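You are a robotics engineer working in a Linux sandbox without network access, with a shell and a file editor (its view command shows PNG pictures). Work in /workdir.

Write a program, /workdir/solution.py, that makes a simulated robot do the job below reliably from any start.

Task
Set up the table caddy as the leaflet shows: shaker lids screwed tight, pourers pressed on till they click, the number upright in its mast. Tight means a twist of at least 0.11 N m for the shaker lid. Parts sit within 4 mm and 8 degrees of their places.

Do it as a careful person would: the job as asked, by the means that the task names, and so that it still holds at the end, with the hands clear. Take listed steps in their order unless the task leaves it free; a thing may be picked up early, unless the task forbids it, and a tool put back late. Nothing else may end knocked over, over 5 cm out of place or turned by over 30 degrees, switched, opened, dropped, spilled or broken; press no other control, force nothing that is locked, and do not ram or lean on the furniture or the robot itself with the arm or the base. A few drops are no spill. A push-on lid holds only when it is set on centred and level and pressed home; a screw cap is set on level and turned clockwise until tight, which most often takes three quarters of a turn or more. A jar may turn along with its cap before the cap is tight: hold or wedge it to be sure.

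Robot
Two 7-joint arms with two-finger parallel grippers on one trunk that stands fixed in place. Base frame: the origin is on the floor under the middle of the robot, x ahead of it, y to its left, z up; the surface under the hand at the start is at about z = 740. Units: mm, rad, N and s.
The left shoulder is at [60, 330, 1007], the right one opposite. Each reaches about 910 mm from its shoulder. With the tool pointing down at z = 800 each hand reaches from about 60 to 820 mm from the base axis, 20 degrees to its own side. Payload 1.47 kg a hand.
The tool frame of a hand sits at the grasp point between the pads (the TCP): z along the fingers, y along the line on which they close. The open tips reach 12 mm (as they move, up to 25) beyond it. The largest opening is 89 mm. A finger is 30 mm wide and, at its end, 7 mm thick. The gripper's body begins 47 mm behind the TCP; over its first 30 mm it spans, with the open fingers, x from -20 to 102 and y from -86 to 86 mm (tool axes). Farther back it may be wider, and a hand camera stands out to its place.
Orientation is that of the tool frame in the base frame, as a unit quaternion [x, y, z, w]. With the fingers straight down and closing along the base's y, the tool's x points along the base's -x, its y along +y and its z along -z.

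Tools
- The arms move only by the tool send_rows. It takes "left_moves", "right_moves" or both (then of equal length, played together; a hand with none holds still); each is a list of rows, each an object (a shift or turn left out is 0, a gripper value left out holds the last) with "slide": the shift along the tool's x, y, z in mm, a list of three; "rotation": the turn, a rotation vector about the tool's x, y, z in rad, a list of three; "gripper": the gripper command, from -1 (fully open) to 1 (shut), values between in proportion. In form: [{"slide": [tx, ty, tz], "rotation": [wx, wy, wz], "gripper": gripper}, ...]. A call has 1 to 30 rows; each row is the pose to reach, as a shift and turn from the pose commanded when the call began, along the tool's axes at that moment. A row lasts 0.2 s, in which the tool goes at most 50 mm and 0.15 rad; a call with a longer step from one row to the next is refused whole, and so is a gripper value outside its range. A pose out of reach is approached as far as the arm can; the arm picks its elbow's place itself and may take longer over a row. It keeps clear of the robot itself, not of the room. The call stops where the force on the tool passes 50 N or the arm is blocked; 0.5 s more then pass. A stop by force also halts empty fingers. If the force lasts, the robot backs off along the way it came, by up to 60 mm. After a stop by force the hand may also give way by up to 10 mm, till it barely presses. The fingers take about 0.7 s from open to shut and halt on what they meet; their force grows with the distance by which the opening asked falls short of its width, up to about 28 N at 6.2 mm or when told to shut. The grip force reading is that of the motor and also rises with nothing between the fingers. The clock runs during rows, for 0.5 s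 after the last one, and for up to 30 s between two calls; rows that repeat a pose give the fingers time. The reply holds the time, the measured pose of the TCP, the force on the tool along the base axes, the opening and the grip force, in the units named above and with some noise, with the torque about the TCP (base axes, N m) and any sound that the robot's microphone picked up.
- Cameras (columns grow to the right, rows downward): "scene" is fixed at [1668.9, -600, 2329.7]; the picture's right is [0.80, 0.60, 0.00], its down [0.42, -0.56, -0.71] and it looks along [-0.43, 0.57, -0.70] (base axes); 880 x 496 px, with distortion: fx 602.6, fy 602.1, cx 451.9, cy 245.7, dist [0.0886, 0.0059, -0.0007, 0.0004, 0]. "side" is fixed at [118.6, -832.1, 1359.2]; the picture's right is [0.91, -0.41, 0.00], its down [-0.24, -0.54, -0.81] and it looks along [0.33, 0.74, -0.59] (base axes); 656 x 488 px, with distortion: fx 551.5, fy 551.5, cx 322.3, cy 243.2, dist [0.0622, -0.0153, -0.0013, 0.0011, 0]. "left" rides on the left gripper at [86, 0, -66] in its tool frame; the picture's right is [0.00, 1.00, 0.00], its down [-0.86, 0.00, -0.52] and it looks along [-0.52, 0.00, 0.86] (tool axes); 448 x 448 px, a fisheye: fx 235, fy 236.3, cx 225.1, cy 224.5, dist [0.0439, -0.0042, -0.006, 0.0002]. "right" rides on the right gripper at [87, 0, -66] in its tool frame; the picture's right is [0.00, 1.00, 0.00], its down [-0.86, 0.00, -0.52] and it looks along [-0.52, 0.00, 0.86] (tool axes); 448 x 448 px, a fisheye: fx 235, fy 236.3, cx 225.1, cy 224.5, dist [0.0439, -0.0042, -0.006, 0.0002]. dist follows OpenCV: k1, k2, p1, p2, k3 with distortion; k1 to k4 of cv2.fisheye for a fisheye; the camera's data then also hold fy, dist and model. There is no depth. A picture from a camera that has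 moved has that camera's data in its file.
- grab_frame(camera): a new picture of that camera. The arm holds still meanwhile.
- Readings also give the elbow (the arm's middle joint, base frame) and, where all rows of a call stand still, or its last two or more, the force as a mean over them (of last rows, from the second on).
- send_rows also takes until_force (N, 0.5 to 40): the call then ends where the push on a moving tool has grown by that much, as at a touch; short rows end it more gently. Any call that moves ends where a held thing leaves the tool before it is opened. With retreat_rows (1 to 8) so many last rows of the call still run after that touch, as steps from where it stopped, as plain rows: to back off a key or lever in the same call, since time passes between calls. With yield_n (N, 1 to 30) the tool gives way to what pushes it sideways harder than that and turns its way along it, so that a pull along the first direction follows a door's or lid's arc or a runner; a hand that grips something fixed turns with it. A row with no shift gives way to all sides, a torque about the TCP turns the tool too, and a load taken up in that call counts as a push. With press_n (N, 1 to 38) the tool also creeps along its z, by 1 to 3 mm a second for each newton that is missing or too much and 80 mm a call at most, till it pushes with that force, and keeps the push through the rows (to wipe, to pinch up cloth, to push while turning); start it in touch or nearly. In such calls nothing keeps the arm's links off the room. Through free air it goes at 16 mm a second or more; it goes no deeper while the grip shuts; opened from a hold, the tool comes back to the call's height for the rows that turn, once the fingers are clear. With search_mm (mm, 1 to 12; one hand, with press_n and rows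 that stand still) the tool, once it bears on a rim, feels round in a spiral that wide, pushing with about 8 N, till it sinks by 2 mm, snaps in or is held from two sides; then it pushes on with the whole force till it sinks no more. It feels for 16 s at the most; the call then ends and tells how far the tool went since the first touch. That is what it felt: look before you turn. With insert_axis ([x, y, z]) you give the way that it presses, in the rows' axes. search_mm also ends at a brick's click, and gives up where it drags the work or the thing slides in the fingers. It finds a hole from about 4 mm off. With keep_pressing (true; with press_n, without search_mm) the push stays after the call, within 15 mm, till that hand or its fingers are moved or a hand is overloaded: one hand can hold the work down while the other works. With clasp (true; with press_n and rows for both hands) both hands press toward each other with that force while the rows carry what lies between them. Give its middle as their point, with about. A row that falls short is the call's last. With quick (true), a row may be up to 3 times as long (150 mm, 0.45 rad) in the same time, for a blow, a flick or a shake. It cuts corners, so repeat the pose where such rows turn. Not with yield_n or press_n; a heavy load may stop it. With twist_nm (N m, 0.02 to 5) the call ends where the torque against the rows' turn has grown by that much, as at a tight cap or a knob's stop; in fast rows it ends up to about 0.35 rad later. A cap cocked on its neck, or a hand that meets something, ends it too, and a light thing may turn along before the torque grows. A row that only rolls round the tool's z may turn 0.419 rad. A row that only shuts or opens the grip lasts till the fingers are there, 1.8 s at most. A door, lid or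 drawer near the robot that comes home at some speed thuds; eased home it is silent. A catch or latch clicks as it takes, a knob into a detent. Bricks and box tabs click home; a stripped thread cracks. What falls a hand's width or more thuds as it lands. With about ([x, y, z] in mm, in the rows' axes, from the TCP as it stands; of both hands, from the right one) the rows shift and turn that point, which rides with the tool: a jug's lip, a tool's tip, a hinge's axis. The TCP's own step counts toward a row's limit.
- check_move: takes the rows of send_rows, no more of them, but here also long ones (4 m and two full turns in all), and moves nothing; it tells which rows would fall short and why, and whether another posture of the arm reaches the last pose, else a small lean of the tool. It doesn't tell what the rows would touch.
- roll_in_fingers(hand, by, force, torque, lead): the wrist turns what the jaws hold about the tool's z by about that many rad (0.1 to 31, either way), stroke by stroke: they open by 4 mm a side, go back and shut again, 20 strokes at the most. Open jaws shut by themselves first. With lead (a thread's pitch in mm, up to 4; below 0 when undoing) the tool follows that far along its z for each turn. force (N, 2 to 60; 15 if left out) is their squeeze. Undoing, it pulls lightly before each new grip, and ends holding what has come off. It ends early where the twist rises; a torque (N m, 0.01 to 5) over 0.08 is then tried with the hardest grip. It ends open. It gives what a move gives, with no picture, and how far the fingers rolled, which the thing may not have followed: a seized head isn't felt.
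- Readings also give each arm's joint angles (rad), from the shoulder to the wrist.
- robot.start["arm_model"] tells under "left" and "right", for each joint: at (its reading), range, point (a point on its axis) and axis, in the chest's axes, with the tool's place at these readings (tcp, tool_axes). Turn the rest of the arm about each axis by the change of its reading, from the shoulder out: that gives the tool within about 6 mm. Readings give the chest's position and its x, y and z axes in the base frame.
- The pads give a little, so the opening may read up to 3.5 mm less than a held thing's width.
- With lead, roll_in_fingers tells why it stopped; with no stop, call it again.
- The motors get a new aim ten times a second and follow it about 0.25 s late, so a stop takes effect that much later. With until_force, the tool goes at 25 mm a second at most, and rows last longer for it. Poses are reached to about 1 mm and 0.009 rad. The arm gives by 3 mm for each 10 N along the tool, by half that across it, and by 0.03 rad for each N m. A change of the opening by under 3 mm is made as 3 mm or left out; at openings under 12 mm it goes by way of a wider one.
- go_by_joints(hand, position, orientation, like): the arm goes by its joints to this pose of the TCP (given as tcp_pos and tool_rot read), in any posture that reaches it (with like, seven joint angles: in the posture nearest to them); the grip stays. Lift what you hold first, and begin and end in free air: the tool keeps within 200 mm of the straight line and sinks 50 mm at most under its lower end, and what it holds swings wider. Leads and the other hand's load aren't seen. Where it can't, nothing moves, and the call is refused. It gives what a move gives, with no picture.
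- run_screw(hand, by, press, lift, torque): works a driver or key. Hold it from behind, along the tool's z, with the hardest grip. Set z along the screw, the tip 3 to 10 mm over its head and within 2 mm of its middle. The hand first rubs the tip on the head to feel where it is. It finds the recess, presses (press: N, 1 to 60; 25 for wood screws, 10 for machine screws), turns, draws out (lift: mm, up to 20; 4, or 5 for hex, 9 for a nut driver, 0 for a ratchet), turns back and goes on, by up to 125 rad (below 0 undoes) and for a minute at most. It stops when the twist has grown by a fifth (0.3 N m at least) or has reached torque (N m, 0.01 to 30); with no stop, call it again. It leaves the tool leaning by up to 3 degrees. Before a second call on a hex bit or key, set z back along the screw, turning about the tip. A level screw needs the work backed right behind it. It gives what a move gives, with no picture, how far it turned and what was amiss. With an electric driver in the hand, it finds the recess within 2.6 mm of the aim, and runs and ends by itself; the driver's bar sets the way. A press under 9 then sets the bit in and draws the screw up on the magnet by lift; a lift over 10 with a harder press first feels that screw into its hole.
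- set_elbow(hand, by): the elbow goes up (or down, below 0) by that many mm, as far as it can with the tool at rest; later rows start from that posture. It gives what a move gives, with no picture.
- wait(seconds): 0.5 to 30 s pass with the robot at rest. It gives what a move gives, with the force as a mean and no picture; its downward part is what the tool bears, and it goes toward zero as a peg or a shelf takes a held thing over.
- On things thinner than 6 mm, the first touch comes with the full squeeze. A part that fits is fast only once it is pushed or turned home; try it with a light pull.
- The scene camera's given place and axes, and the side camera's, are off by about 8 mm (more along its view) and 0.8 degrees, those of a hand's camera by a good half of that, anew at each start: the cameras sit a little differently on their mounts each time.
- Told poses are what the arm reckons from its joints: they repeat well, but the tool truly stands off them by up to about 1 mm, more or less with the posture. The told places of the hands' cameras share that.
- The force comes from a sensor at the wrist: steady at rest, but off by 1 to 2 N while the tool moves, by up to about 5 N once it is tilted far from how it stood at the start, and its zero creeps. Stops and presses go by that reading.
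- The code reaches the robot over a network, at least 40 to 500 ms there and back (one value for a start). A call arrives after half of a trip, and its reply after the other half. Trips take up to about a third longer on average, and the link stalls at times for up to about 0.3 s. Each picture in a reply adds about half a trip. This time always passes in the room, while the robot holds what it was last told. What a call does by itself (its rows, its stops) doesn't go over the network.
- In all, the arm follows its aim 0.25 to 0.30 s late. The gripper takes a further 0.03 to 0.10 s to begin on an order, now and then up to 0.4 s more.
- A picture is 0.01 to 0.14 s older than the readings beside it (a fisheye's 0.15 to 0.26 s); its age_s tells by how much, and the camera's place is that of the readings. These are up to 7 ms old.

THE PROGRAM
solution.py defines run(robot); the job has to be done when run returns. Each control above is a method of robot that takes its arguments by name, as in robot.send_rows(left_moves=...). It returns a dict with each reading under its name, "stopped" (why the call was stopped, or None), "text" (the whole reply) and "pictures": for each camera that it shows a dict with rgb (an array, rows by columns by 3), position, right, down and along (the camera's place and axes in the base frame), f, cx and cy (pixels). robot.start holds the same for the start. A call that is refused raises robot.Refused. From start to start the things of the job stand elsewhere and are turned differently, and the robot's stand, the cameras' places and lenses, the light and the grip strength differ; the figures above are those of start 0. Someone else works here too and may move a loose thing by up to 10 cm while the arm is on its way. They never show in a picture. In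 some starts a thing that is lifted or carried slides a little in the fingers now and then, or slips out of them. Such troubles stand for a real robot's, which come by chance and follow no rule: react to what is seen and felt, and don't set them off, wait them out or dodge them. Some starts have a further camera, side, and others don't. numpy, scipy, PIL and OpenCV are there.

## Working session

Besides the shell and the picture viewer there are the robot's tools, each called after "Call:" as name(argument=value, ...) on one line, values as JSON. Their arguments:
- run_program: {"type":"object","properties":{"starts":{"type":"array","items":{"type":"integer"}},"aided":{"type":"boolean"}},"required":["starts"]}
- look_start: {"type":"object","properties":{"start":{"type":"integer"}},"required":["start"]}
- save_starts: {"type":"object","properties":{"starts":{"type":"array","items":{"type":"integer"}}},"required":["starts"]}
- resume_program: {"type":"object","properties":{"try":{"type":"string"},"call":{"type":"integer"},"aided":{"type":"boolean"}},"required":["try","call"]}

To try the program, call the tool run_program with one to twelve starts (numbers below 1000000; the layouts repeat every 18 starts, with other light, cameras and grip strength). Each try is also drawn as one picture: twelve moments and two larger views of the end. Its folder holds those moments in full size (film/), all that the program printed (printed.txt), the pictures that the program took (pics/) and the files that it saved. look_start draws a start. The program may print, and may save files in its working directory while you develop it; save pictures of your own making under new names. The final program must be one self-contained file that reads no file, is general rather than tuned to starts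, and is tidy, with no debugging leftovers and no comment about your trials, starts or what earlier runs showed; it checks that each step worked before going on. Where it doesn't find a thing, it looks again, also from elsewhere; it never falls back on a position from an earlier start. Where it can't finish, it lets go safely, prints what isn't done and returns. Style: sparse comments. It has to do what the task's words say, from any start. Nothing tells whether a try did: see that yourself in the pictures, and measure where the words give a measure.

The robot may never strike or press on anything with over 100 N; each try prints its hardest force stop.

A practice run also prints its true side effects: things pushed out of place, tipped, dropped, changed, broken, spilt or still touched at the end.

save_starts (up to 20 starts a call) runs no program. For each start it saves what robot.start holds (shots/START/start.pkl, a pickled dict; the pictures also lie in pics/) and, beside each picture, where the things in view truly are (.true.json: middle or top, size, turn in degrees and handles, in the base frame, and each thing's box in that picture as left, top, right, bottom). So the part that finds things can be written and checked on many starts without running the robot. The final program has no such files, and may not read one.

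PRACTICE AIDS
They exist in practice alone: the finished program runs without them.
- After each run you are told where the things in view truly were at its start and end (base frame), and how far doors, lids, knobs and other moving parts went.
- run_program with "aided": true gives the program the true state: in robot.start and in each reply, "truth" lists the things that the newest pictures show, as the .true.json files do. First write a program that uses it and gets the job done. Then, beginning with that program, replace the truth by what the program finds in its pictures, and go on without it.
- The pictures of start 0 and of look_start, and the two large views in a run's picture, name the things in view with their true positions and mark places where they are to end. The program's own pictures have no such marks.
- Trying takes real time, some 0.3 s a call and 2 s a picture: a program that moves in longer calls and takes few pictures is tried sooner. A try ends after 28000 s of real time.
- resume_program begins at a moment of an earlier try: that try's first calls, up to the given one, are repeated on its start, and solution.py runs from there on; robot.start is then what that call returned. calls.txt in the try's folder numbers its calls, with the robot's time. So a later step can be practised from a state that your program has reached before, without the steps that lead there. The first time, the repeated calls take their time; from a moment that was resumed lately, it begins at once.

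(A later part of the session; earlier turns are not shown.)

```bash
cd /workdir && wc -l src/*.py dev/*.py && cat runs/021_start0/notes.txt | head -50 && cat src/10_base.py src/20_view.py
```

```text
    49 src/10_base.py
   141 src/20_view.py
    79 src/25_fit.py
   137 src/30_models.py
   163 src/35_find.py
   206 src/40_hand.py
   123 src/50_scene.py
   117 src/60_plan.py
   176 src/70_moves.py
   168 src/80_job.py
    43 dev/ba.py
     5 dev/build.py
    30 dev/cam.py
    19 dev/crops.py
    13 dev/data.py
    45 dev/e1.py
    16 dev/e10.py
    15 dev/e11.py
    29 dev/e2.py
    21 dev/e3.py
    24 dev/e4.py
    33 dev/e5.py
    23 dev/e6.py
    15 dev/e7.py
    16 dev/e8.py
    20 dev/e9.py
    57 dev/h.py
    27 dev/m1.py
     9 dev/m2.py
    24 dev/plot_layouts.py
    28 dev/survey.py
    19 dev/t_all.py
    17 dev/t_ba.py
    14 dev/t_cal.py
    17 dev/t_jar.py
    25 dev/t_lid.py
    30 dev/t_plan.py
    25 dev/t_rz.py
    58 dev/trace.py
    62 dev/xlib.py
  2138 total
[2 5s]    > r 19  [ 310.1 -449.7 1052.3] -50.1 0.2 F [0.1, 0.2, 0.4] Tz 0.01 w 88.8 j67 [1.442, 0.442]  
[3 6s]    > r 3  [ 309.8 -450.4 1050.4] -50.1 -0.3 F [0.0, -0.2, 0.3] Tz 0.0 w 88.8 j67 [1.447, 0.442]  
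[4 8s]    > l 1 {'g': -1.0} [462.  -26.1 995.5] 180.0 0.0 F [-0.1, -0.1, -0.1] Tz 0.01 w 88.8 j67 [1.232, -2.405]  
[5 8s]   check: left hand would fall short: row 11 (row 11: joint 7 at its end (1 is at the shoulder); short by 1.0 mm and 1.955 rad; another posture of the arm reaches the last pose)
[6 8s]   check: left hand would fall short: row 11 (row 11: joint 7 at its end (1 is at the shoulder); short by 1.0 mm and 1.955 rad; another posture of the arm reaches the last pose)
[7 8s]   check: left hand would fall short: row 11 (row 11: joint 7 at its end (1 is at the shoulder); short by 1.0 mm and 1.955 rad; another posture of the arm reaches the last pose)
[7 8s] TROUBLE Trouble the left hand has no way there
[7 8s] Traceback (most recent call last):
  File "solution.py", line 1416, in run
    try: _run(_Proxy(robot))
         ~~~~^^^^^^^^^^^^^^^
  File "solution.py", line 1359, in run
    Job(robot).work()
    ~~~~~~~~~~~~~~~^^
  File "solution.py", line 1351, in work
    self.survey()
    ~~~~~~~~~~~^^
  File "solution.py", line 1045, in survey
    self.go(left, (520, 0, 1060, 0, 10 * DEG))
    ~~~~~~~^^^^^^^^^^^^^^^^^^^^^^^^^^^^^^^^^^^
  File "solution.py", line 1030, in go
    hand.travel(np.array(pose, float), self.obstacles(hand))
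    ~~~~~~~~~~~^^^^^^^^^^^^^^^^^^^^^^^^^^^^^^^^^^^^^^^^^^^^^
  File "solution.py", line 771, in travel
    raise Trouble(f'the {self.name} hand has no way there')
<run_path>.Trouble: the left hand has no way there

[7 8s] end real 7
"""Sets up the table caddy: shakers, lids, cruets, pourers, mast and number card.

Lengths are in mm, angles in rad.  A tool pose is (x, y, z, yaw, lean): yaw is the way in which the
hand camera stands out, lean tips the fingers toward that side, and the jaws always close level.
"""
from dataclasses import dataclass, field, replace

import cv2
import numpy as np
from scipy import ndimage
from scipy.optimize import least_squares
from scipy.spatial.transform import Rotation

PI = np.pi
DEG = PI / 180
TABLE = 740.0
OPEN = 88.8
UP = np.array([0.0, 0.0, 1.0])


class Trouble(Exception):
    """A step did not work out and may be tried again."""


class Lost(Trouble):
    """The thing given as its argument is not where it was taken to be."""


def wrap(angle, period=2 * PI):
    return (angle + period / 2) % period - period / 2


def heading(yaw):
    return np.stack([np.cos(yaw), np.sin(yaw), np.zeros_like(yaw)], -1)


def axes(yaw, lean=0.0):
    """Tool axes as columns; works on arrays too."""
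    yaw, lean = np.broadcast_arrays(np.asarray(yaw, float), np.asarray(lean, float))
    ahead, c, s = heading(yaw), np.cos(lean)[..., None], np.sin(lean)[..., None]
    return np.stack([c * ahead + s * UP, heading(yaw - PI / 2), s * ahead - c * UP], -1)


def spin(yaw):
    return np.stack([heading(yaw), heading(yaw + PI / 2), UP], -1)


def raised(pose, by):
    return np.asarray(pose, float) + [0, 0, by, 0, 0]


# ---------------------------------------------------------------- pictures

def fingertip(opening):
    return np.sqrt(55 ** 2 - (opening / 2 - 9) ** 2) - 30


def finger_prisms(opening):
    """Corners of the convex pieces of both fingers, in tool axes."""
    pad = [(0, 0), (7.5, 0), (7.5, -38), (0, -38)]
    back = [(7, -12), (13, -12), (22, -42), (0, -52), (0, -38)]
    link = [(0, -45), (22, -38), (42, -54), (42, -76), (-12, -76)]
    return [np.array([(x, side * (opening / 2 + y), fingertip(opening) + z) for y, z in piece for x in (-15, 15)])
            for piece in (pad, back, link) for side in (-1, 1)]


class View:
    """A picture of a hand's fisheye, with the geometry to measure in it."""

    def __init__(self, picture, tcp, tool, opening, mount):
        self.rgb = picture['rgb'].astype(np.float32)
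        self.white = np.ones(3, np.float32)
        self.tcp, self.tool = tcp, tool
        frame = np.array([picture['right'], picture['down'], picture['along']], float).T
        self.told = np.array(picture['position'], float), Rotation.from_matrix(frame).as_matrix()
        self.focal = np.array([picture['f'], picture['fy']])
        self.centre = np.array([picture['cx'], picture['cy']])
        self.dist = np.array(picture['dist'])
        self.correct(mount)
        self.free = np.zeros(self.rgb.shape[:2], np.uint8)
        cv2.circle(self.free, tuple(self.centre.astype(int).tolist()), 236, 1, -1)
        self.free[:3] = self.free[:, :3] = self.free[:, -3:] = self.free[352:] = 0
        for corners in finger_prisms(opening):
            hull = cv2.convexHull(self.project(tcp + corners @ tool.T).astype(np.int32))
            cv2.fillConvexPoly(self.free, hull, 0)
            cv2.polylines(self.free, [hull], True, 0, 18)

    def correct(self, mount):
        """Applies the camera's mounting error: a shift in mm and a turn in hundredths of a rad."""
        place, frame = self.told
        self.eye = place + frame @ mount[:3]
        self.frame = frame @ Rotation.from_rotvec(mount[3:] / 100).as_matrix()

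    def project(self, points):
        q = (points - self.eye) @ self.frame
        off = np.hypot(q[..., 0], q[..., 1]) + 1e-9
        angle = np.minimum(np.arctan2(off, q[..., 2]), 1.45)
        bent = angle * np.polyval(np.r_[self.dist[::-1], 1], angle ** 2)
        return q[..., :2] * (bent / off)[..., None] * self.focal + self.centre

    def read(self, pixels):
        """Colours at these pixels, with the counter as white, and whether the gripper leaves them free."""
        grid = pixels.reshape(-1, pixels.shape[-2], 2).astype(np.float32)
        colour = cv2.remap(self.rgb, grid, None, cv2.INTER_CUBIC) / self.white
        free = cv2.remap(self.free, grid, None, cv2.INTER_NEAREST) > 0
        return np.maximum(colour, 0).reshape(*pixels.shape[:-1], 3), free.reshape(pixels.shape[:-1])

    def colours(self, points):
        return self.read(self.project(points))

    def counter_colours(self):
        x, y = np.meshgrid(*[np.arange(-240, 241, 12.0) + middle for middle in self.eye[:2] - 50 * self.tool[:2, 0]])
        colour, free = self.colours(np.dstack([x, y, np.full_like(x, TABLE)]))
        colour = colour[free] * self.white if free.any() else self.rgb.reshape(-1, 3)
        low, high = np.percentile(colour.sum(1), (50, 85))
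        return colour[(colour.sum(1) >= low) & (colour.sum(1) <= high)]

    def balance(self, tint):
        self.white = (tint * np.median(self.counter_colours() / tint)).astype(np.float32)


def ring(radius, z=0.0, centre=(0, 0), step=3.0):
    """Points and tangents of a level circle."""
    angle = np.linspace(0, 2 * PI, max(12, int(2 * PI * radius / step)), endpoint=False)
    return np.stack([np.array([*centre, z]) + radius * heading(angle), heading(angle + PI / 2)], 1)


def line(start, end, step=3.0):
    start, end = np.array(start, float), np.array(end, float)
    length = np.linalg.norm(end - start)
    count = max(2, int(length / step))
    points = start + np.outer((np.arange(count) + 0.5) / count, end - start)
    return np.stack([points, np.tile((end - start) / length, (count, 1))], 1)


def oblong(length, width, z=0.0, centre=(0, 0), step=3.0):
    corners = [(centre[0] + a * length / 2, centre[1] + b * width / 2, z)
               for a, b in ((1, 1), (-1, 1), (-1, -1), (1, -1))]
    return np.vstack([line(a, b, step) for a, b in zip(corners, corners[1:] + corners[:1])])


def placed(edges, position, frame):
    return edges @ frame.T + np.array([position, np.zeros(3)])


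class Plan:
    """The pictures laid over each other on a level plane; what lies in that plane stays sharp."""

    def __init__(self, views, z, low, high, step=2.0):
        self.z, self.step = z, step
        x, y = np.meshgrid(np.arange(low[0], high[0], step), np.arange(low[1], high[1], step))
        self.points = np.dstack([x, y, np.full_like(x, z)])
        colours, edges, weights = [], 0, []
        for view in views:
            colour, free = view.colours(self.points)
            rise = np.maximum(view.eye[2] - z, 1) / np.linalg.norm(self.points - view.eye, axis=2)
            weight = ndimage.minimum_filter(free, 5) * np.clip((rise - 0.45) / 0.35, 0, 1)
            smooth = cv2.GaussianBlur(np.log(colour + 0.15), (0, 0), 0.8)
            slope = np.gradient(smooth, axis=1) + 1j * np.gradient(smooth, axis=0)
            edges = edges + weight * (slope ** 2).sum(2) / ((np.abs(slope) ** 2).sum(2) + 0.05 ** 2)
            colours.append(colour)
            weights.append(weight)
        self.colours, self.weights = np.array(colours), np.array(weights, np.float32)
        self.edges = edges / (self.weights.sum(0) + 0.5)

    def share(self, test):
        """For each cell, the share of the pictures in which its colour passes the test."""
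        return (test(self.colours) * self.weights).sum(0) / (self.weights.sum(0) + 0.3)

    def stamp(self, points, values):
        size = int(np.abs(points[:, :2]).max() / self.step) + 2
        cells = np.round(points[:, :2] / self.step).astype(int) + size
        kernel = np.zeros((2 * size + 1, 2 * size + 1), np.float32)
        np.add.at(kernel, (cells[:, 1], cells[:, 0]), values / len(points))
        return kernel

    def mean(self, layer, points, values=1.0):
        return cv2.filter2D(layer.astype(np.float32), -1, self.stamp(points, values), borderType=cv2.BORDER_CONSTANT)

    def match(self, edges):
        """How well the edges in the plane follow this outline, for each place of it."""
        way = -(edges[:, 1, 0] + 1j * edges[:, 1, 1]) ** 2
        return self.mean(self.edges.real, edges[:, 0], way.real) + self.mean(self.edges.imag, edges[:, 0], way.imag)

    def peaks(self, score, count, apart):
        score = score.copy()
        for _ in range(count):
            cell = np.unravel_index(np.argmax(score), score.shape)
            yield cell, score[cell]
            score[np.linalg.norm(self.points - self.points[cell], axis=2) < apart] = -np.inf
```

```bash
cd /workdir && cat src/25_fit.py src/30_models.py
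```

```text
# ---------------------------------------------------------------- fitting outlines to pictures

class Trace:
    """The contrast across each point of an outline, within so many pixels of where it is expected."""

    STEP = 0.5

    def __init__(self, view, edges, reach, hidden=None):
        self.at = view.project(edges[:, 0])
        along = view.project(edges[:, 0] + edges[:, 1]) - self.at
        along /= np.linalg.norm(along, axis=1, keepdims=True) + 1e-9
        self.normal = along[:, ::-1] * [1, -1]
        self.offsets = np.arange(-reach, reach + 0.1, self.STEP)
        across = self.at[:, None] + self.offsets[:, None] * self.normal[:, None]
        colour, free = view.read(np.array([across + side * along[:, None] for side in (-1.5, 0, 1.5)]))
        colour = colour.mean(0)
        slope = ndimage.gaussian_filter1d(colour, 1.5, axis=1, order=1, mode='nearest') / self.STEP
        level = ndimage.gaussian_filter1d(colour.mean(2), 5, axis=1, mode='nearest') + 0.15
        self.size = np.linalg.norm(slope, axis=2)
        self.free = free[1] & ~hidden(edges[:, 0], view)[:, None] if hidden else free[1]
        self.strength = self.free * self.size / (self.size + 0.07 * level)
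        self.seen = self.free[:, len(self.offsets) // 2]

    def support(self, shifts):
        """Sum of the contrast met when the points are shifted by so many pixels (points by trials)."""
        ridge = self.strength - 0.6 * ndimage.uniform_filter1d(self.strength, 13, axis=1, mode='nearest')
        cells = np.clip(np.rint((shifts - self.offsets[0]) / self.STEP).astype(int), 0, len(self.offsets) - 1)
        return np.take_along_axis(np.where(self.free, ridge, 0.1), cells, 1).sum(0)

    def nearest(self, within):
        """Offset and weight of the best edge near each point."""
        left, here, right = self.size[:, :-2], self.size[:, 1:-1], self.size[:, 2:]
        nearness = np.clip(1 - (self.offsets[1:-1] / within) ** 2, 0, 1)
        merit = (here > left) * (here >= right) * self.strength[:, 1:-1] * nearness
        rows, best = np.arange(len(merit)), merit.argmax(1)
        left, here, right = left[rows, best], here[rows, best], right[rows, best]
        fraction = np.clip(0.5 * (left - right) / np.minimum(left - 2 * here + right, -1e-9), -1, 1)
        return self.offsets[best + 1] + fraction * self.STEP, merit[rows, best] ** 2


@dataclass
class Fit:
    values: np.ndarray
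    score: float
    seen: float
    position: np.ndarray
    frame: np.ndarray


def fit(views, shape, pose, start, span, hidden=None):
    """Moves a shape, standing at pose(values), onto the edges of the pictures, within start +- span."""
    values, span = np.array(start, float), np.array(span, float)

    def trace(reach=None):
        position, frame = pose(values)
        nudged = [pose(values + nudge) for nudge in np.diag(span / 100)]
        traces, slopes = [], []
        for view in views:
            local = shape((view.eye - position) @ frame)
            edges = placed(local, position, frame)
            moved = np.stack([view.project(p + local[:, 0] @ f.T) - view.project(edges[:, 0]) for p, f in nudged], 2) * 100
            wide = reach or min(np.ceil(np.percentile(np.linalg.norm(moved, axis=1).sum(1), 90)) + 4, 70)
            traces.append(Trace(view, edges, wide, hidden))
            slopes.append(np.einsum('nik,ni->nk', moved, traces[-1].normal))
        return traces, slopes

    traces, slopes = trace()
    counts = np.clip(np.percentile(np.abs(np.vstack(slopes)), 85, axis=0) / 0.7, 1, 12000 ** (1 / len(span)) / 2)
    trials = np.stack(np.meshgrid(*[np.linspace(-1, 1, 2 * int(n) + 1) for n in counts]), -1).reshape(-1, len(span))
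    values += span * trials[np.argmax(sum(t.support(s @ trials.T) for t, s in zip(traces, slopes)))]
    for within in (3.0, 2.0, 1.5, 1.5):
        traces, slopes = trace(6)
        offsets, weights = np.hstack([t.nearest(within) for t in traces])
        slope = np.vstack(slopes)
        values += span * np.linalg.solve(slope.T * weights @ slope + 2 * np.eye(len(span)), slope.T * weights @ offsets)
    seen = np.hstack([t.seen for t in traces])
    return Fit(values, np.sqrt(weights).sum() / max(seen.sum(), 15), seen.mean() * len(views), *pose(values))


# ---------------------------------------------------------------- shapes, each as the edges seen from an eye

CADDY_TOP = TABLE + 32
WELL_FLOOR = TABLE + 8
HOLDER_FLOOR = TABLE + 5
WELLS = {'cheese': (-68, -35), 'chili': (0, -35), 'herbs': (68, -35), 'oil': (-68, 37), 'vinegar': (68, 37)}
SHAKERS, CRUETS = ('cheese', 'chili', 'herbs'), ('oil', 'vinegar')
SOCKET = (0, 37)
CADDY_RIM = np.vstack([oblong(210, 140, 32, step=5), oblong(21, 13, 32, SOCKET)]
                      + [ring(25 if jar in SHAKERS else 22, 32, well, 4) for jar, well in WELLS.items()])
LID_HOLES = [(0, 0)] + [tuple(10.5 * heading(k * PI / 4)[:2]) for k in range(8)]


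def facing(edges, eye, side=1):
    return edges[side * np.einsum('ni,ni->n', np.cross(edges[:, 1], UP), eye - edges[:, 0]) > 0]


def silhouette(corners, eye, step=2.0):
    """Outline of the convex body with these corners."""
    rays = corners - eye
    along = rays.mean(0) / np.linalg.norm(rays.mean(0))
    across = np.linalg.svd(along[None])[2][1:]
    order = cv2.convexHull((rays @ across.T / (rays @ along)[:, None]).astype(np.float32), returnPoints=False)[:, 0]
    return np.vstack([line(a, b, step) for a, b in zip(corners[order], corners[np.roll(order, -1)])])


def round_body(*profile):
    return np.vstack([ring(radius, z)[:, 0] for radius, z in profile])


def block(length, width, low, high):
    return np.array([(a * length / 2, b * width / 2, z) for a in (-1, 1) for b in (-1, 1) for z in (low, high)])


def flanks(profile, eye):
    edges = silhouette(round_body(*profile), eye)
    return edges[np.abs(edges[:, 1, 2]) > 0.3]


def caddy_shape(eye):
    return np.vstack([CADDY_RIM, facing(oblong(210, 140, step=10), eye)])


def shaker_shape(eye):
    return np.vstack([ring(18.3, 66.4, step=1.5), facing(ring(24.1, 46), eye), facing(ring(24.1, 22.2), eye),
                      flanks([(24.1, 22), (24.1, 46)], eye)])


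def cruet_shape(eye):
    return np.vstack([ring(12.4, 83, step=1.5), facing(ring(21.1, 66.4), eye), facing(ring(21.1, 32.1), eye),
                      flanks([(21.1, 32), (21.1, 66)], eye)] + [facing(ring(21, 71), eye, -1)] * int(eye[2] > 83 + 2 * np.hypot(*eye[:2])))


def lid_shape(eye):
    return np.vstack([ring(2.3, 18.3, hole) for hole in LID_HOLES] + [silhouette(round_body((23.5, 0), (23.5, 13), (22, 16), (15, 18)), eye, 3)])


def pourer_shape(eye):
    return np.vstack([silhouette(round_body((14.8, 0), (14.8, 16), (10, 20)), eye), flanks([(2.6, 24), (1.9, 42)], eye)])


def mast_shape(eye):
    post = silhouette(block(20, 12, 0, 123), eye, 3)
    return np.vstack([silhouette(block(68, 12, 123, 141), eye), post[post[:, 0, 2] < 121]])


def card_shape(eye):
    return silhouette(block(60, 3, 0, 62), eye, 1.5)


def holder_shape(eye):
    return np.vstack([oblong(160, 50, 22, step=4), facing(oblong(160, 50, step=8), eye)])


def standing(z, yaw=0.0):
    return lambda v: (np.array([v[0], v[1], z]), spin(v[2] if len(v) > 2 else yaw))


def lying(values):
    """A pourer on its side: the place of its cap and the way of its spout."""
    spout = heading(values[2])
    return np.array([values[0], values[1], TABLE + 15]) - 8 * spout, np.stack([-UP, np.cross(spout, -UP), spout], 1)


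def leaflet_shape(eye):
    return oblong(420, 300.7, step=8)[..., [0, 2, 1]] + [(0, 0, 150.3), (0, 0, 0)]


def leaning(values):
    """The leaflet's face: the middle of its lower edge and the way it runs."""
    return np.array([*values[:2], TABLE]), spin(values[2]) @ Rotation.from_rotvec([-28.2 * DEG, 0, 0]).as_matrix()


SHAPES = {'caddy': caddy_shape, 'shaker': shaker_shape, 'cruet': cruet_shape, 'lid': lid_shape, 'pourer': pourer_shape,
          'mast': mast_shape, 'card': card_shape, 'holder': holder_shape, 'leaflet': leaflet_shape}
# Upright prisms in a thing's own axes: half length, half width, corner radius, bottom, top.
SOLIDS = {'caddy': [(105, 70, 0, 0, 32)], 'shaker': [(24, 24, 24, 0, 57), (21, 21, 21, 57, 74)],
          'cruet': [(21, 21, 21, 0, 85), (13, 13, 13, 85, 107)], 'lid': [(23.5, 23.5, 23.5, 0, 18)],
          'pourer': [(15, 15, 15, 0, 19), (3, 3, 3, 19, 42)], 'mast': [(10, 6, 0, 0, 123), (34, 6, 0, 123, 141)],
          'card': [(30, 1.5, 0, 0, 62)], 'holder': [(80, 25, 0, 0, 22)], 'leaflet': [(210, 40, 0, -50, 301)],
          'hand': [(90, 90, 90, -20, 300)]}
WIDTHS = {'shaker': 48, 'cruet': 41.5, 'lid': 46.7, 'pourer': 29.8, 'mast': 12, 'card': 3}
GRIP_HEIGHT = {'shaker': 51, 'cruet': 70, 'lid': 7, 'pourer': 8, 'mast': 130, 'card': 48}


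@dataclass(eq=False)
class Thing:
    name: str
    kind: str
    position: np.ndarray
    frame: np.ndarray
    base: object = None

    @property
    def upright(self):
        return self.frame[2, 2] > 0.7

    @property
    def yaw(self):
        way = self.frame[:, 0 if self.upright else 2]
        return np.arctan2(way[1], way[0])

    def point(self, x=0.0, y=0.0, z=0.0):
        return self.position + self.frame @ [x, y, z]

    def distance(self, points):
        local = (points - self.point(y=40 if self.kind == 'leaflet' else 0)) @ self.frame
        x, y, z = np.abs(local[..., 0]), np.abs(local[..., 1]), local[..., 2]
        distances = [beyond(beyond(x - length + radius, y - width + radius) - radius, np.maximum(low - z, z - high))
                     for length, width, radius, low, high in SOLIDS[self.kind]]
        return np.min(distances, 0)


def beyond(a, b):
    return np.sqrt(np.maximum(a, 0) ** 2 + np.maximum(b, 0) ** 2) + np.minimum(np.maximum(a, b), 0)
```

```bash
cd /workdir && cat src/35_find.py src/40_hand.py
```

```text
# ---------------------------------------------------------------- finding things

def redness(colour):
    return np.log((colour[..., 0] + 0.05) / (colour[..., 1] + 0.05))


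def yellowness(colour):
    return np.log((colour[..., 1] + 0.05) / (colour[..., 2] + 0.05))


def black(colour):
    return (colour.max(-1) < 0.45) & (np.abs(redness(colour)) < 0.2)


def nearest_views(views, point, count=5):
    """The closest pictures that show a point."""
    point = np.array(point, float)
    shown = [view for view in views if view.colours(point[None])[1].all()] or views
    return sorted(shown, key=lambda view: np.linalg.norm((view.eye - point) * [1, 1, 0.5]))[:count]


def jar_name(views, foot, kind):
    """Tells a jar by the colour of its side."""
    bands = ((20, 38), (20, 60), (17, 74)) if kind == 'cruet' else ((23, 26), (23, 42), (21, 52))
    samples = [np.ones((1, 3))]
    for view in views:
        side = [facing(ring(*band), view.eye - foot)[:, 0] for band in bands]
        colour, free = view.colours(foot + np.vstack(side + [70 * UP]))
        samples.append(colour[free])
    colour = np.median(np.vstack(samples), 0)
    red, yellow, light = redness(colour), yellowness(colour), colour.mean()
    if kind == 'cruet':
        return 'oil' if yellow > 0.35 and red > 0 else 'vinegar' if red > 0.08 and light < 0.47 else None
    return 'chili' if red > 0.27 else 'herbs' if red < -0.06 else 'cheese' if light > 0.5 and yellow < 0.3 else None


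def hole_depth(views, found):
    """How much darker a lid's holes are than the metal between them."""
    holes = np.array([(*hole, 18.3) for hole in LID_HOLES])
    around = holes + 4.2 * heading(np.arange(6) * PI / 3)[:, None]
    depths = []
    for view in views:
        colour, free = view.colours(found.position + np.vstack([holes[None], around]) @ found.frame.T)
        shade = np.log(colour.mean(2) + 0.1)
        depths += list((np.percentile(shade[1:], 30, axis=0) - shade[0])[free.all(0)])
    return np.percentile(depths, 35) if len(depths) > 5 else 0.0


def darkness(views, points):
    seen = [black(colour)[free] for colour, free in (view.colours(points) for view in views)]
    return np.hstack(seen).sum() / max(sum(map(len, seen)), 1)


def fit_lid(views, pose, start, span, hidden=None):
    """Fits a lid whose turn is the last of the values; the score includes the darkness of its holes."""
    fits = [fit(views, lid_shape, pose, [*start, turn * DEG], [*span, 8 * DEG], hidden) for turn in (-15, 0, 15)]
    return max((replace(f, score=f.score + np.clip(hole_depth(views, f) - 0.15, -0.3, 0.15)) for f in fits), key=score_of)


def fit_pourer(views, place, span, hidden=None):
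    fits = [fit(views, pourer_shape, lying, [*place, turn * PI / 4], (span, span, PI / 8), hidden) for turn in range(8)]
    best = fit(views, pourer_shape, lying, max(fits, key=score_of).values, (2, 2, 6 * DEG), hidden)
    dark = darkness(views, best.position + ring(7, 8)[:, 0] @ best.frame.T)
    past_tip = fit(views, lambda eye: flanks([(2.5, 50), (2.5, 75)], eye), lying, best.values, (1.5, 1.5, DEG), hidden)
    return replace(best, score=best.score + min(dark - 0.6, 0) + min(0.25 - past_tip.score, 0))


def score_of(found):
    return found.score


def best_turn(plan, yaws, score, count=1):
    scores = np.array([score(spin(yaw)) for yaw in yaws])
    return [np.r_[plan.points[cell][:2], yaws[scores[:, cell[0], cell[1]].argmax()]]
            for cell, _ in plan.peaks(scores.max(0), count, 40)]


def find_caddy(views, area):
    plan = Plan(views, CADDY_TOP, *area, 3.0)
    wood = plan.share(lambda c: (redness(c) > 0.12) & (redness(c) < 0.6) & (yellowness(c) > 0))
    yellow = plan.share(lambda c: yellowness(c) > 0.4)
    inside = np.vstack([oblong(210 - 2 * k, 140 - 2 * k)[:, 0] for k in (5, 15, 30)])
    outside, tag = oblong(245, 175)[:, 0], line((-88, 4, 0), (-48, 4, 0))[:, 0]
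    return best_turn(plan, np.arange(0, 360, 3) * DEG, lambda turn: (
        plan.match(CADDY_RIM @ turn.T) + 0.15 * plan.mean(yellow, tag @ turn.T)
        + 0.4 * (plan.mean(wood, inside @ turn.T) - plan.mean(wood, outside @ turn.T))))[0]


def find_holder(views, area, with_mast):
    """The holder's x axis runs from the mast to the card."""
    rim, card, head = (Plan(views, TABLE + z, *area) for z in (22, 67, 146))
    dark = head.share(black) * with_mast
    bar, around = oblong(60, 6, centre=(-45, 0))[:, 0], oblong(96, 40, centre=(-45, 0))[:, 0]
    places = best_turn(rim, np.arange(0, 360, 4) * DEG, lambda turn: (
        rim.match(oblong(160, 50) @ turn.T) + 0.5 * card.match(oblong(60, 3, centre=(40, 0)) @ turn.T)
        + 0.5 * (head.mean(dark, bar @ turn.T) - head.mean(dark, around @ turn.T))))
    return fit(nearest_views(views, [*places[0][:2], TABLE]), holder_shape, standing(TABLE), places[0], (6, 6, 4 * DEG))


def find_leaflet(views, area):
    plan = Plan(views, TABLE, *area, 4.0)
    paper = plan.share(lambda c: (yellowness(c) < -0.05) & (c.mean(-1) > 0.55))
    edge, behind, before = (line((-200, y, 0), (200, y, 0)) for y in (0, 20, -20))
    ends = np.vstack([line((x, 10, 0), (x, 40, 0))[:, 0] for x in (-225, 225)])
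    places = best_turn(plan, np.arange(-120, -59, 2) * DEG, lambda turn: (
        plan.match(edge @ turn.T) + plan.mean(paper, behind[:, 0] @ turn.T) - plan.mean(paper, before[:, 0] @ turn.T)
        - 0.2 * plan.mean(paper, ends @ turn.T)), 3)
    return max((fit(views, leaflet_shape, leaning, place, (8, 30, 2 * DEG)) for place in places), key=score_of)


def find_loose(views, area, kind, taken):
    """Jars, lids or pourers on the counter as (name, fit), best first; taken tells which places other things fill."""
    plan = Plan(views, TABLE + (66.4 if kind in ('shaker', 'cruet') else 15), *area)
    if kind == 'cruet':
        score = (plan.match(ring(21.1)) + Plan(views, TABLE + 83, *area).match(ring(12.4))) / 2
    elif kind == 'pourer':
        light = plan.share(lambda c: c.mean(-1) > 0.5)
        score = plan.mean(plan.share(black), round_body((2, 0), (5, 0), (8, 0))) + plan.mean(light, ring(28)[:, 0]) - 1
    else:
        score = plan.match(ring(18.3 if kind == 'shaker' else 22.7))
    found = []
    for cell, strength in plan.peaks(np.where(taken(plan.points), -1, score), 7, 30):
        place, name = plan.points[cell][:2], kind
        near = nearest_views(views, plan.points[cell], 4)
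        if kind == 'lid':
            best = fit_lid(near[:3], standing(TABLE), place, (4, 4))
        elif kind == 'pourer':
            best = fit_pourer(near, place, 5)
        else:
            best = fit(near, SHAPES[kind], standing(TABLE), place, (6, 6))
            name = jar_name(near, best.position, kind)
        found.append((name, replace(best, score=0.7 * best.score + 0.3 * strength)))
    return sorted(found, key=lambda entry: -entry[1].score)


def calibrate(views, caddy):
    """One camera's mounting error from its pictures of the caddy, with the caddy's place and each picture's misfit."""
    mount, pose = np.zeros(6), standing(TABLE)
    for view in views:
        view.correct(mount)
    places = [fit([view], caddy_shape, pose, caddy, (18, 18, 3 * DEG)).values for view in views]
    for within in (3.0, 2.0, 1.5):
        marks = []
        for view, (position, frame) in zip(views, map(pose, places)):
            local = caddy_shape((view.eye - position) @ frame)
            trace = Trace(view, placed(local, position, frame), 6)
            offsets, weights = trace.nearest(within)
            marks.append((local[:, 0], trace.at + offsets[:, None] * trace.normal, trace.normal * np.sqrt(weights)[:, None]))

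        def misfits(values):
            position, frame = pose(values[:3])
            for view, (points, pixels, normals) in zip(views, marks):
                view.correct(values[3:])
                yield ((view.project(position + points @ frame.T) - pixels) * normals).sum(1)

        solved = least_squares(lambda v: np.hstack([*misfits(v), v[3:] / [8, 8, 8, 1.4, 1.4, 1.4]]),
                               np.r_[caddy, mount], loss='soft_l1', f_scale=0.2, x_scale=[1, 1, 0.01] + [1] * 6).x
        caddy, mount = solved[:3], solved[3:]
        left_over = [np.sqrt((m ** 2).sum() / max((mark[2] ** 2).sum(), 1)) for m, mark in zip(misfits(solved), marks)]
        places = [caddy] * len(views)
    return mount, caddy, left_over


# ---------------------------------------------------------------- an arm with its gripper

def gripper_balls(opening):
    """Centres and radii of balls that cover the gripper, in tool axes."""
    finger = ([(x, 3.7, z, 4) for x in (-11, 0, 11) for z in (-4, -11)] + [(x, 6.5, z, 7) for x in (-8, 8) for z in (-19, -30)]
              + [(x, 12, -42, 12) for x in (-4, 4)] + [(0, 26, -62, 17)])
    body = ([(0, y, -64, 21) for y in (-30, 0, 30)] + [(0, y, -100, 38) for y in (-22, 22)]
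            + [(0, 0, z, 46) for z in (-135, -172, -210, -247)] + [(-42, 0, -118, 26)]
            + [(84, y, -66, 21) for y in (-10, 10)] + [(72, 0, -95, 22), (52, 0, -125, 26)])
    return np.array([(x, side * (opening / 2 + y), fingertip(opening) + z, radius)
                     for x, y, z, radius in finger for side in (-1, 1)] + body)


def load_balls(kind, hold):
    """Points that cover a held thing, as balls in tool axes."""
    points = np.vstack([oblong(2 * length, 2 * width, z, step=12)[:, 0] if radius == 0 else ring(radius, z, step=12)[:, 0]
                        for length, width, radius, low, high in SOLIDS[kind] for z in (low, (low + high) / 2)])
    return np.c_[hold[0] + points @ hold[1].T, np.zeros(len(points))]


def unit(vectors):
    return vectors / (np.linalg.norm(vectors, axis=-1, keepdims=True) + 1e-9)


def dot(a, b):
    return (a * b).sum(-1)


def between(start, end, step=40.0, turn=0.13):
    """Evenly spaced poses after start, up to end."""
    start, end = np.asarray(start, float), np.asarray(end, float)
    count = int(max(np.linalg.norm(end[:3] - start[:3]) / step, np.linalg.norm(end[3:] - start[3:]) / turn)) + 1
    return list(np.linspace(start, end, count + 1)[1:])


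class Hand:
    def __init__(self, robot, name):
        self.robot, self.name, self.reply = robot, name, robot.start
        self.side = 1 if name == 'left' else -1
        self.shoulder = np.array(robot.start['chest position']) + [60, 330 * self.side, 0]
        self.mount, self.tint = np.zeros(6), None
        self.held, self.hold = None, None

    def reading(self, key):
        return np.array(self.reply[f'{self.name}_{key}'], float)

    @property
    def tcp(self):
        return self.reading('tcp_pos')

    @property
    def tool(self):
        return Rotation.from_quat(self.reading('tool_rot')).as_matrix()

    @property
    def opening(self):
        return float(np.clip(self.reading('grip_width'), 0, OPEN))

    @property
    def force(self):
        return self.reading('mean force' if f'{self.name}_mean force' in self.reply else 'ft_force')

    @property
    def pose(self):
        tool = self.tool
        return np.r_[self.tcp, np.arctan2(tool[0, 1], -tool[1, 1]), np.arctan2(tool[2, 0], -tool[2, 2])]

    @property
    def roll(self):
        return self.side * self.reading('joint angles')[6]

    def rows(self, poses):
        tcp, tool = self.tcp, self.tool
        return [{'slide': ((pose[:3] - tcp) @ tool).tolist(),
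                 'rotation': Rotation.from_matrix(tool.T @ axes(*pose[3:])).as_rotvec().tolist()} for pose in poses]

    def call(self, rows, **options):
        """Plays rows; returns why they were stopped, if they were."""
        self.reply = self.robot.send_rows(**{f'{self.name}_moves': rows}, **options)
        if self.held:
            position, frame = self.hold
            self.held.position, self.held.frame = self.tcp + self.tool @ position, self.tool @ frame
            if self.opening < WIDTHS[self.held.kind] - min(4, 0.6 * WIDTHS[self.held.kind]) or 'left the tool' in (self.reply['stopped'] or ''):
                raise Lost(self.held)
        return self.reply['stopped']

    def follow(self, poses, **options):
        for first in range(0, len(poses), 20):
            part = list(poses[first:first + 20])
            stopped = self.call(self.rows(part + part[-1:] * 2), **options)
            if stopped:
                return stopped
            if 'press_n' not in options and (np.linalg.norm(self.tcp - part[-1][:3]) > 10 or abs(wrap(self.pose[3] - part[-1][3])) > 0.08):
                return 'out of reach'
        return None

    def near(self, pose):
        """The present pose, with its yaw counted from the side of this one."""
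        here = self.pose
        here[3] = pose[3] + wrap(here[3] - pose[3])
        return here

    def line_to(self, pose, step=30.0, **options):
        return self.follow(between(self.near(pose), pose, step), **options)

    def move(self, pose, step=30.0, **options):
        stopped = self.line_to(pose, step, **options)
        if stopped:
            raise Trouble(f'the {self.name} hand was stopped: {stopped}')

    def grip(self, opening):
        self.call([{'gripper': 1 - 2 * opening / OPEN}])
        if abs(self.opening - opening) > 2:
            self.call([{}] * 2)

    def look(self):
        view = View(self.robot.grab_frame(camera=self.name)['pictures'][self.name], self.tcp, self.tool, self.opening, self.mount)
        colours = view.counter_colours()
        view.balance(np.median(unit(colours), 0) if self.tint is None else self.tint)
        return view

    def can_follow(self, poses):
        try:
            return 'fall short' not in self.robot.check_move(**{f'{self.name}_moves': self.rows(poses)})['text']
        except self.robot.Refused:
            return False

    def posture(self, poses):
        """Spare reach, bend of the wrist, roll of the last joint and balls along the forearm, with the elbow up."""
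        tool = axes(poses[..., 3], poses[..., 4])
        along = tool[..., 2]
        flange = poses[..., :3] - 247 * along - self.shoulder
        outward = unit(flange - dot(flange, along)[..., None] * along)
        wrist = flange - 76 * outward
        stretch = np.linalg.norm(wrist, axis=-1)
        corner = np.arccos(np.clip((stretch ** 2 + 351.2 ** 2 - 297.7 ** 2) / (2 * 351.2 * stretch), -1, 1))
        bend = np.arctan2(-dot(wrist, along), dot(wrist, outward)) + 77.25 * DEG - corner
        roll = np.arctan2(dot(outward, tool[..., 1]), dot(outward, tool[..., 0]))
        back = unit(-wrist)
        forearm = np.cos(corner)[..., None] * back + np.sin(corner)[..., None] * unit(UP - back[..., 2:] * back)
        return 649 - stretch, bend, roll, self.shoulder + wrist[..., None, :] + forearm[..., None, :] * [[0], [70], [140]]

    def strain(self, poses):
        """How awkward poses are for the arm; infinite where they are out of its reach."""
        spare, bend, roll, _ = self.posture(poses)
        cost = (3 * np.exp(-np.maximum(spare, 0) / 25) + 6 * np.maximum(0.65 - bend, 0) + 3 * np.maximum(bend - 2.1, 0)
                + 1.5 * np.maximum(np.abs(roll) - 1.6, 0) ** 2 + np.maximum(spare - 420, 0) / 25)
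        return np.where((spare > 6) & (bend > 0.25) & (bend < 2.7) & (np.abs(roll) < 2.8), cost, np.inf)

    def gaps(self, poses, things, opening, load=None):
        """For each pose, how far the hand and its load stay from each thing and, last, from the counter."""
        balls = gripper_balls(opening) if load is None else np.vstack([gripper_balls(opening), load])
        centres = poses[..., None, :3] + np.einsum('...ij,nj->...ni', axes(poses[..., 3], poses[..., 4]), balls[:, :3])
        centres = np.concatenate([centres, self.posture(poses)[3]], -2).astype(np.float32)
        radii = np.r_[balls[:, 3], 55, 55, 55]
        return np.stack([(thing.distance(centres) - radii).min(-1) for thing in things]
                        + [(centres[..., 2] - radii).min(-1) - TABLE], -1)

    def routes(self, start, goal, things, opening, load, margin, roll=None):
        """Ways from start to goal that rise over all things in between, the best first."""
        found = []
        roll = self.posture(start)[2] if roll is None else roll
        for turn in (0, -2 * PI, 2 * PI):
            end = np.r_[goal[:3], start[3] + wrap(goal[3] - start[3]) + turn, goal[4]]
            straight = np.array([start] + between(start, end, 28, 0.14))
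            share = np.linspace(0, 1, len(straight))
            for pull in (0, 70, 150, 240):
                path = straight - np.outer(np.sin(PI * share) * pull, [1, 0, 0, 0, 0])
                rolls = np.unwrap(self.posture(path)[2])
                rolls += roll + wrap(rolls[0] - roll) - rolls[0]
                if np.abs(rolls).max() > max(2.9, abs(rolls[0]) + 0.05) or path[:, 0].min() < min(start[0], goal[0], 280) - 1:
                    continue
                lifts = np.arange(0, 300, 12.0)
                tight = self.gaps(path[:, None] + np.outer(lifts, [0, 0, 1, 0, 0]), things, opening, load).min(-1) < margin
                floor = path[:, 2] + np.where(tight, lifts + 12, 0).max(1)
                floor = (floor - 14 * np.maximum(np.abs(share - share[:, None]) * (len(share) - 1) - 1, 0)).max(1)
                path[:, 2] = np.minimum(np.maximum.accumulate(floor), np.maximum.accumulate(floor[::-1])[::-1])
                spare, bend, _, _ = self.posture(path)
                if not tight[:, -1].any() and spare.min() > 0 and bend.min() > min(0.15, bend[0] - 0.02):
                    found.append((path[:, 2].mean() + 0.25 * pull + 60 * np.exp(-spare.min() / 20) + 60 * max(0.4 - bend.min(), 0), path))
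                    if path[:, 2].max() < max(start[2], goal[2]) + 60 and spare.min() > 30 and bend.min() > 0.4:
                        break
        return [path for _, path in sorted(found, key=lambda entry: entry[0])]

    def travel(self, goal, things):
        """Goes to a pose: straight up, across above everything on the way, and straight down."""
        load = load_balls(self.held.kind, self.hold) if self.held else None
        for margin in (22, 12) if self.held else (40, 22, 12):
            for path in self.routes(self.pose, goal, things, self.opening, load, margin, self.roll):
                if not self.can_follow(sparse(path) + [goal]):
                    continue
                if path[0, 2] > self.tcp[2] + 4:
                    self.move(path[0])
                stopped = self.follow([pose for a, b in zip(path, path[1:]) for pose in between(a, b, 45, 0.145)])
                if stopped:
                    raise Trouble(f'the {self.name} hand was stopped: {stopped}')
                if path[-1, 2] > goal[2] + 1:
                    self.move(goal)
                return
        raise Trouble(f'the {self.name} hand has no way there')


def sparse(path, count=10):
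    return list(path[np.unique(np.linspace(0, len(path) - 1, count).round().astype(int))])
```

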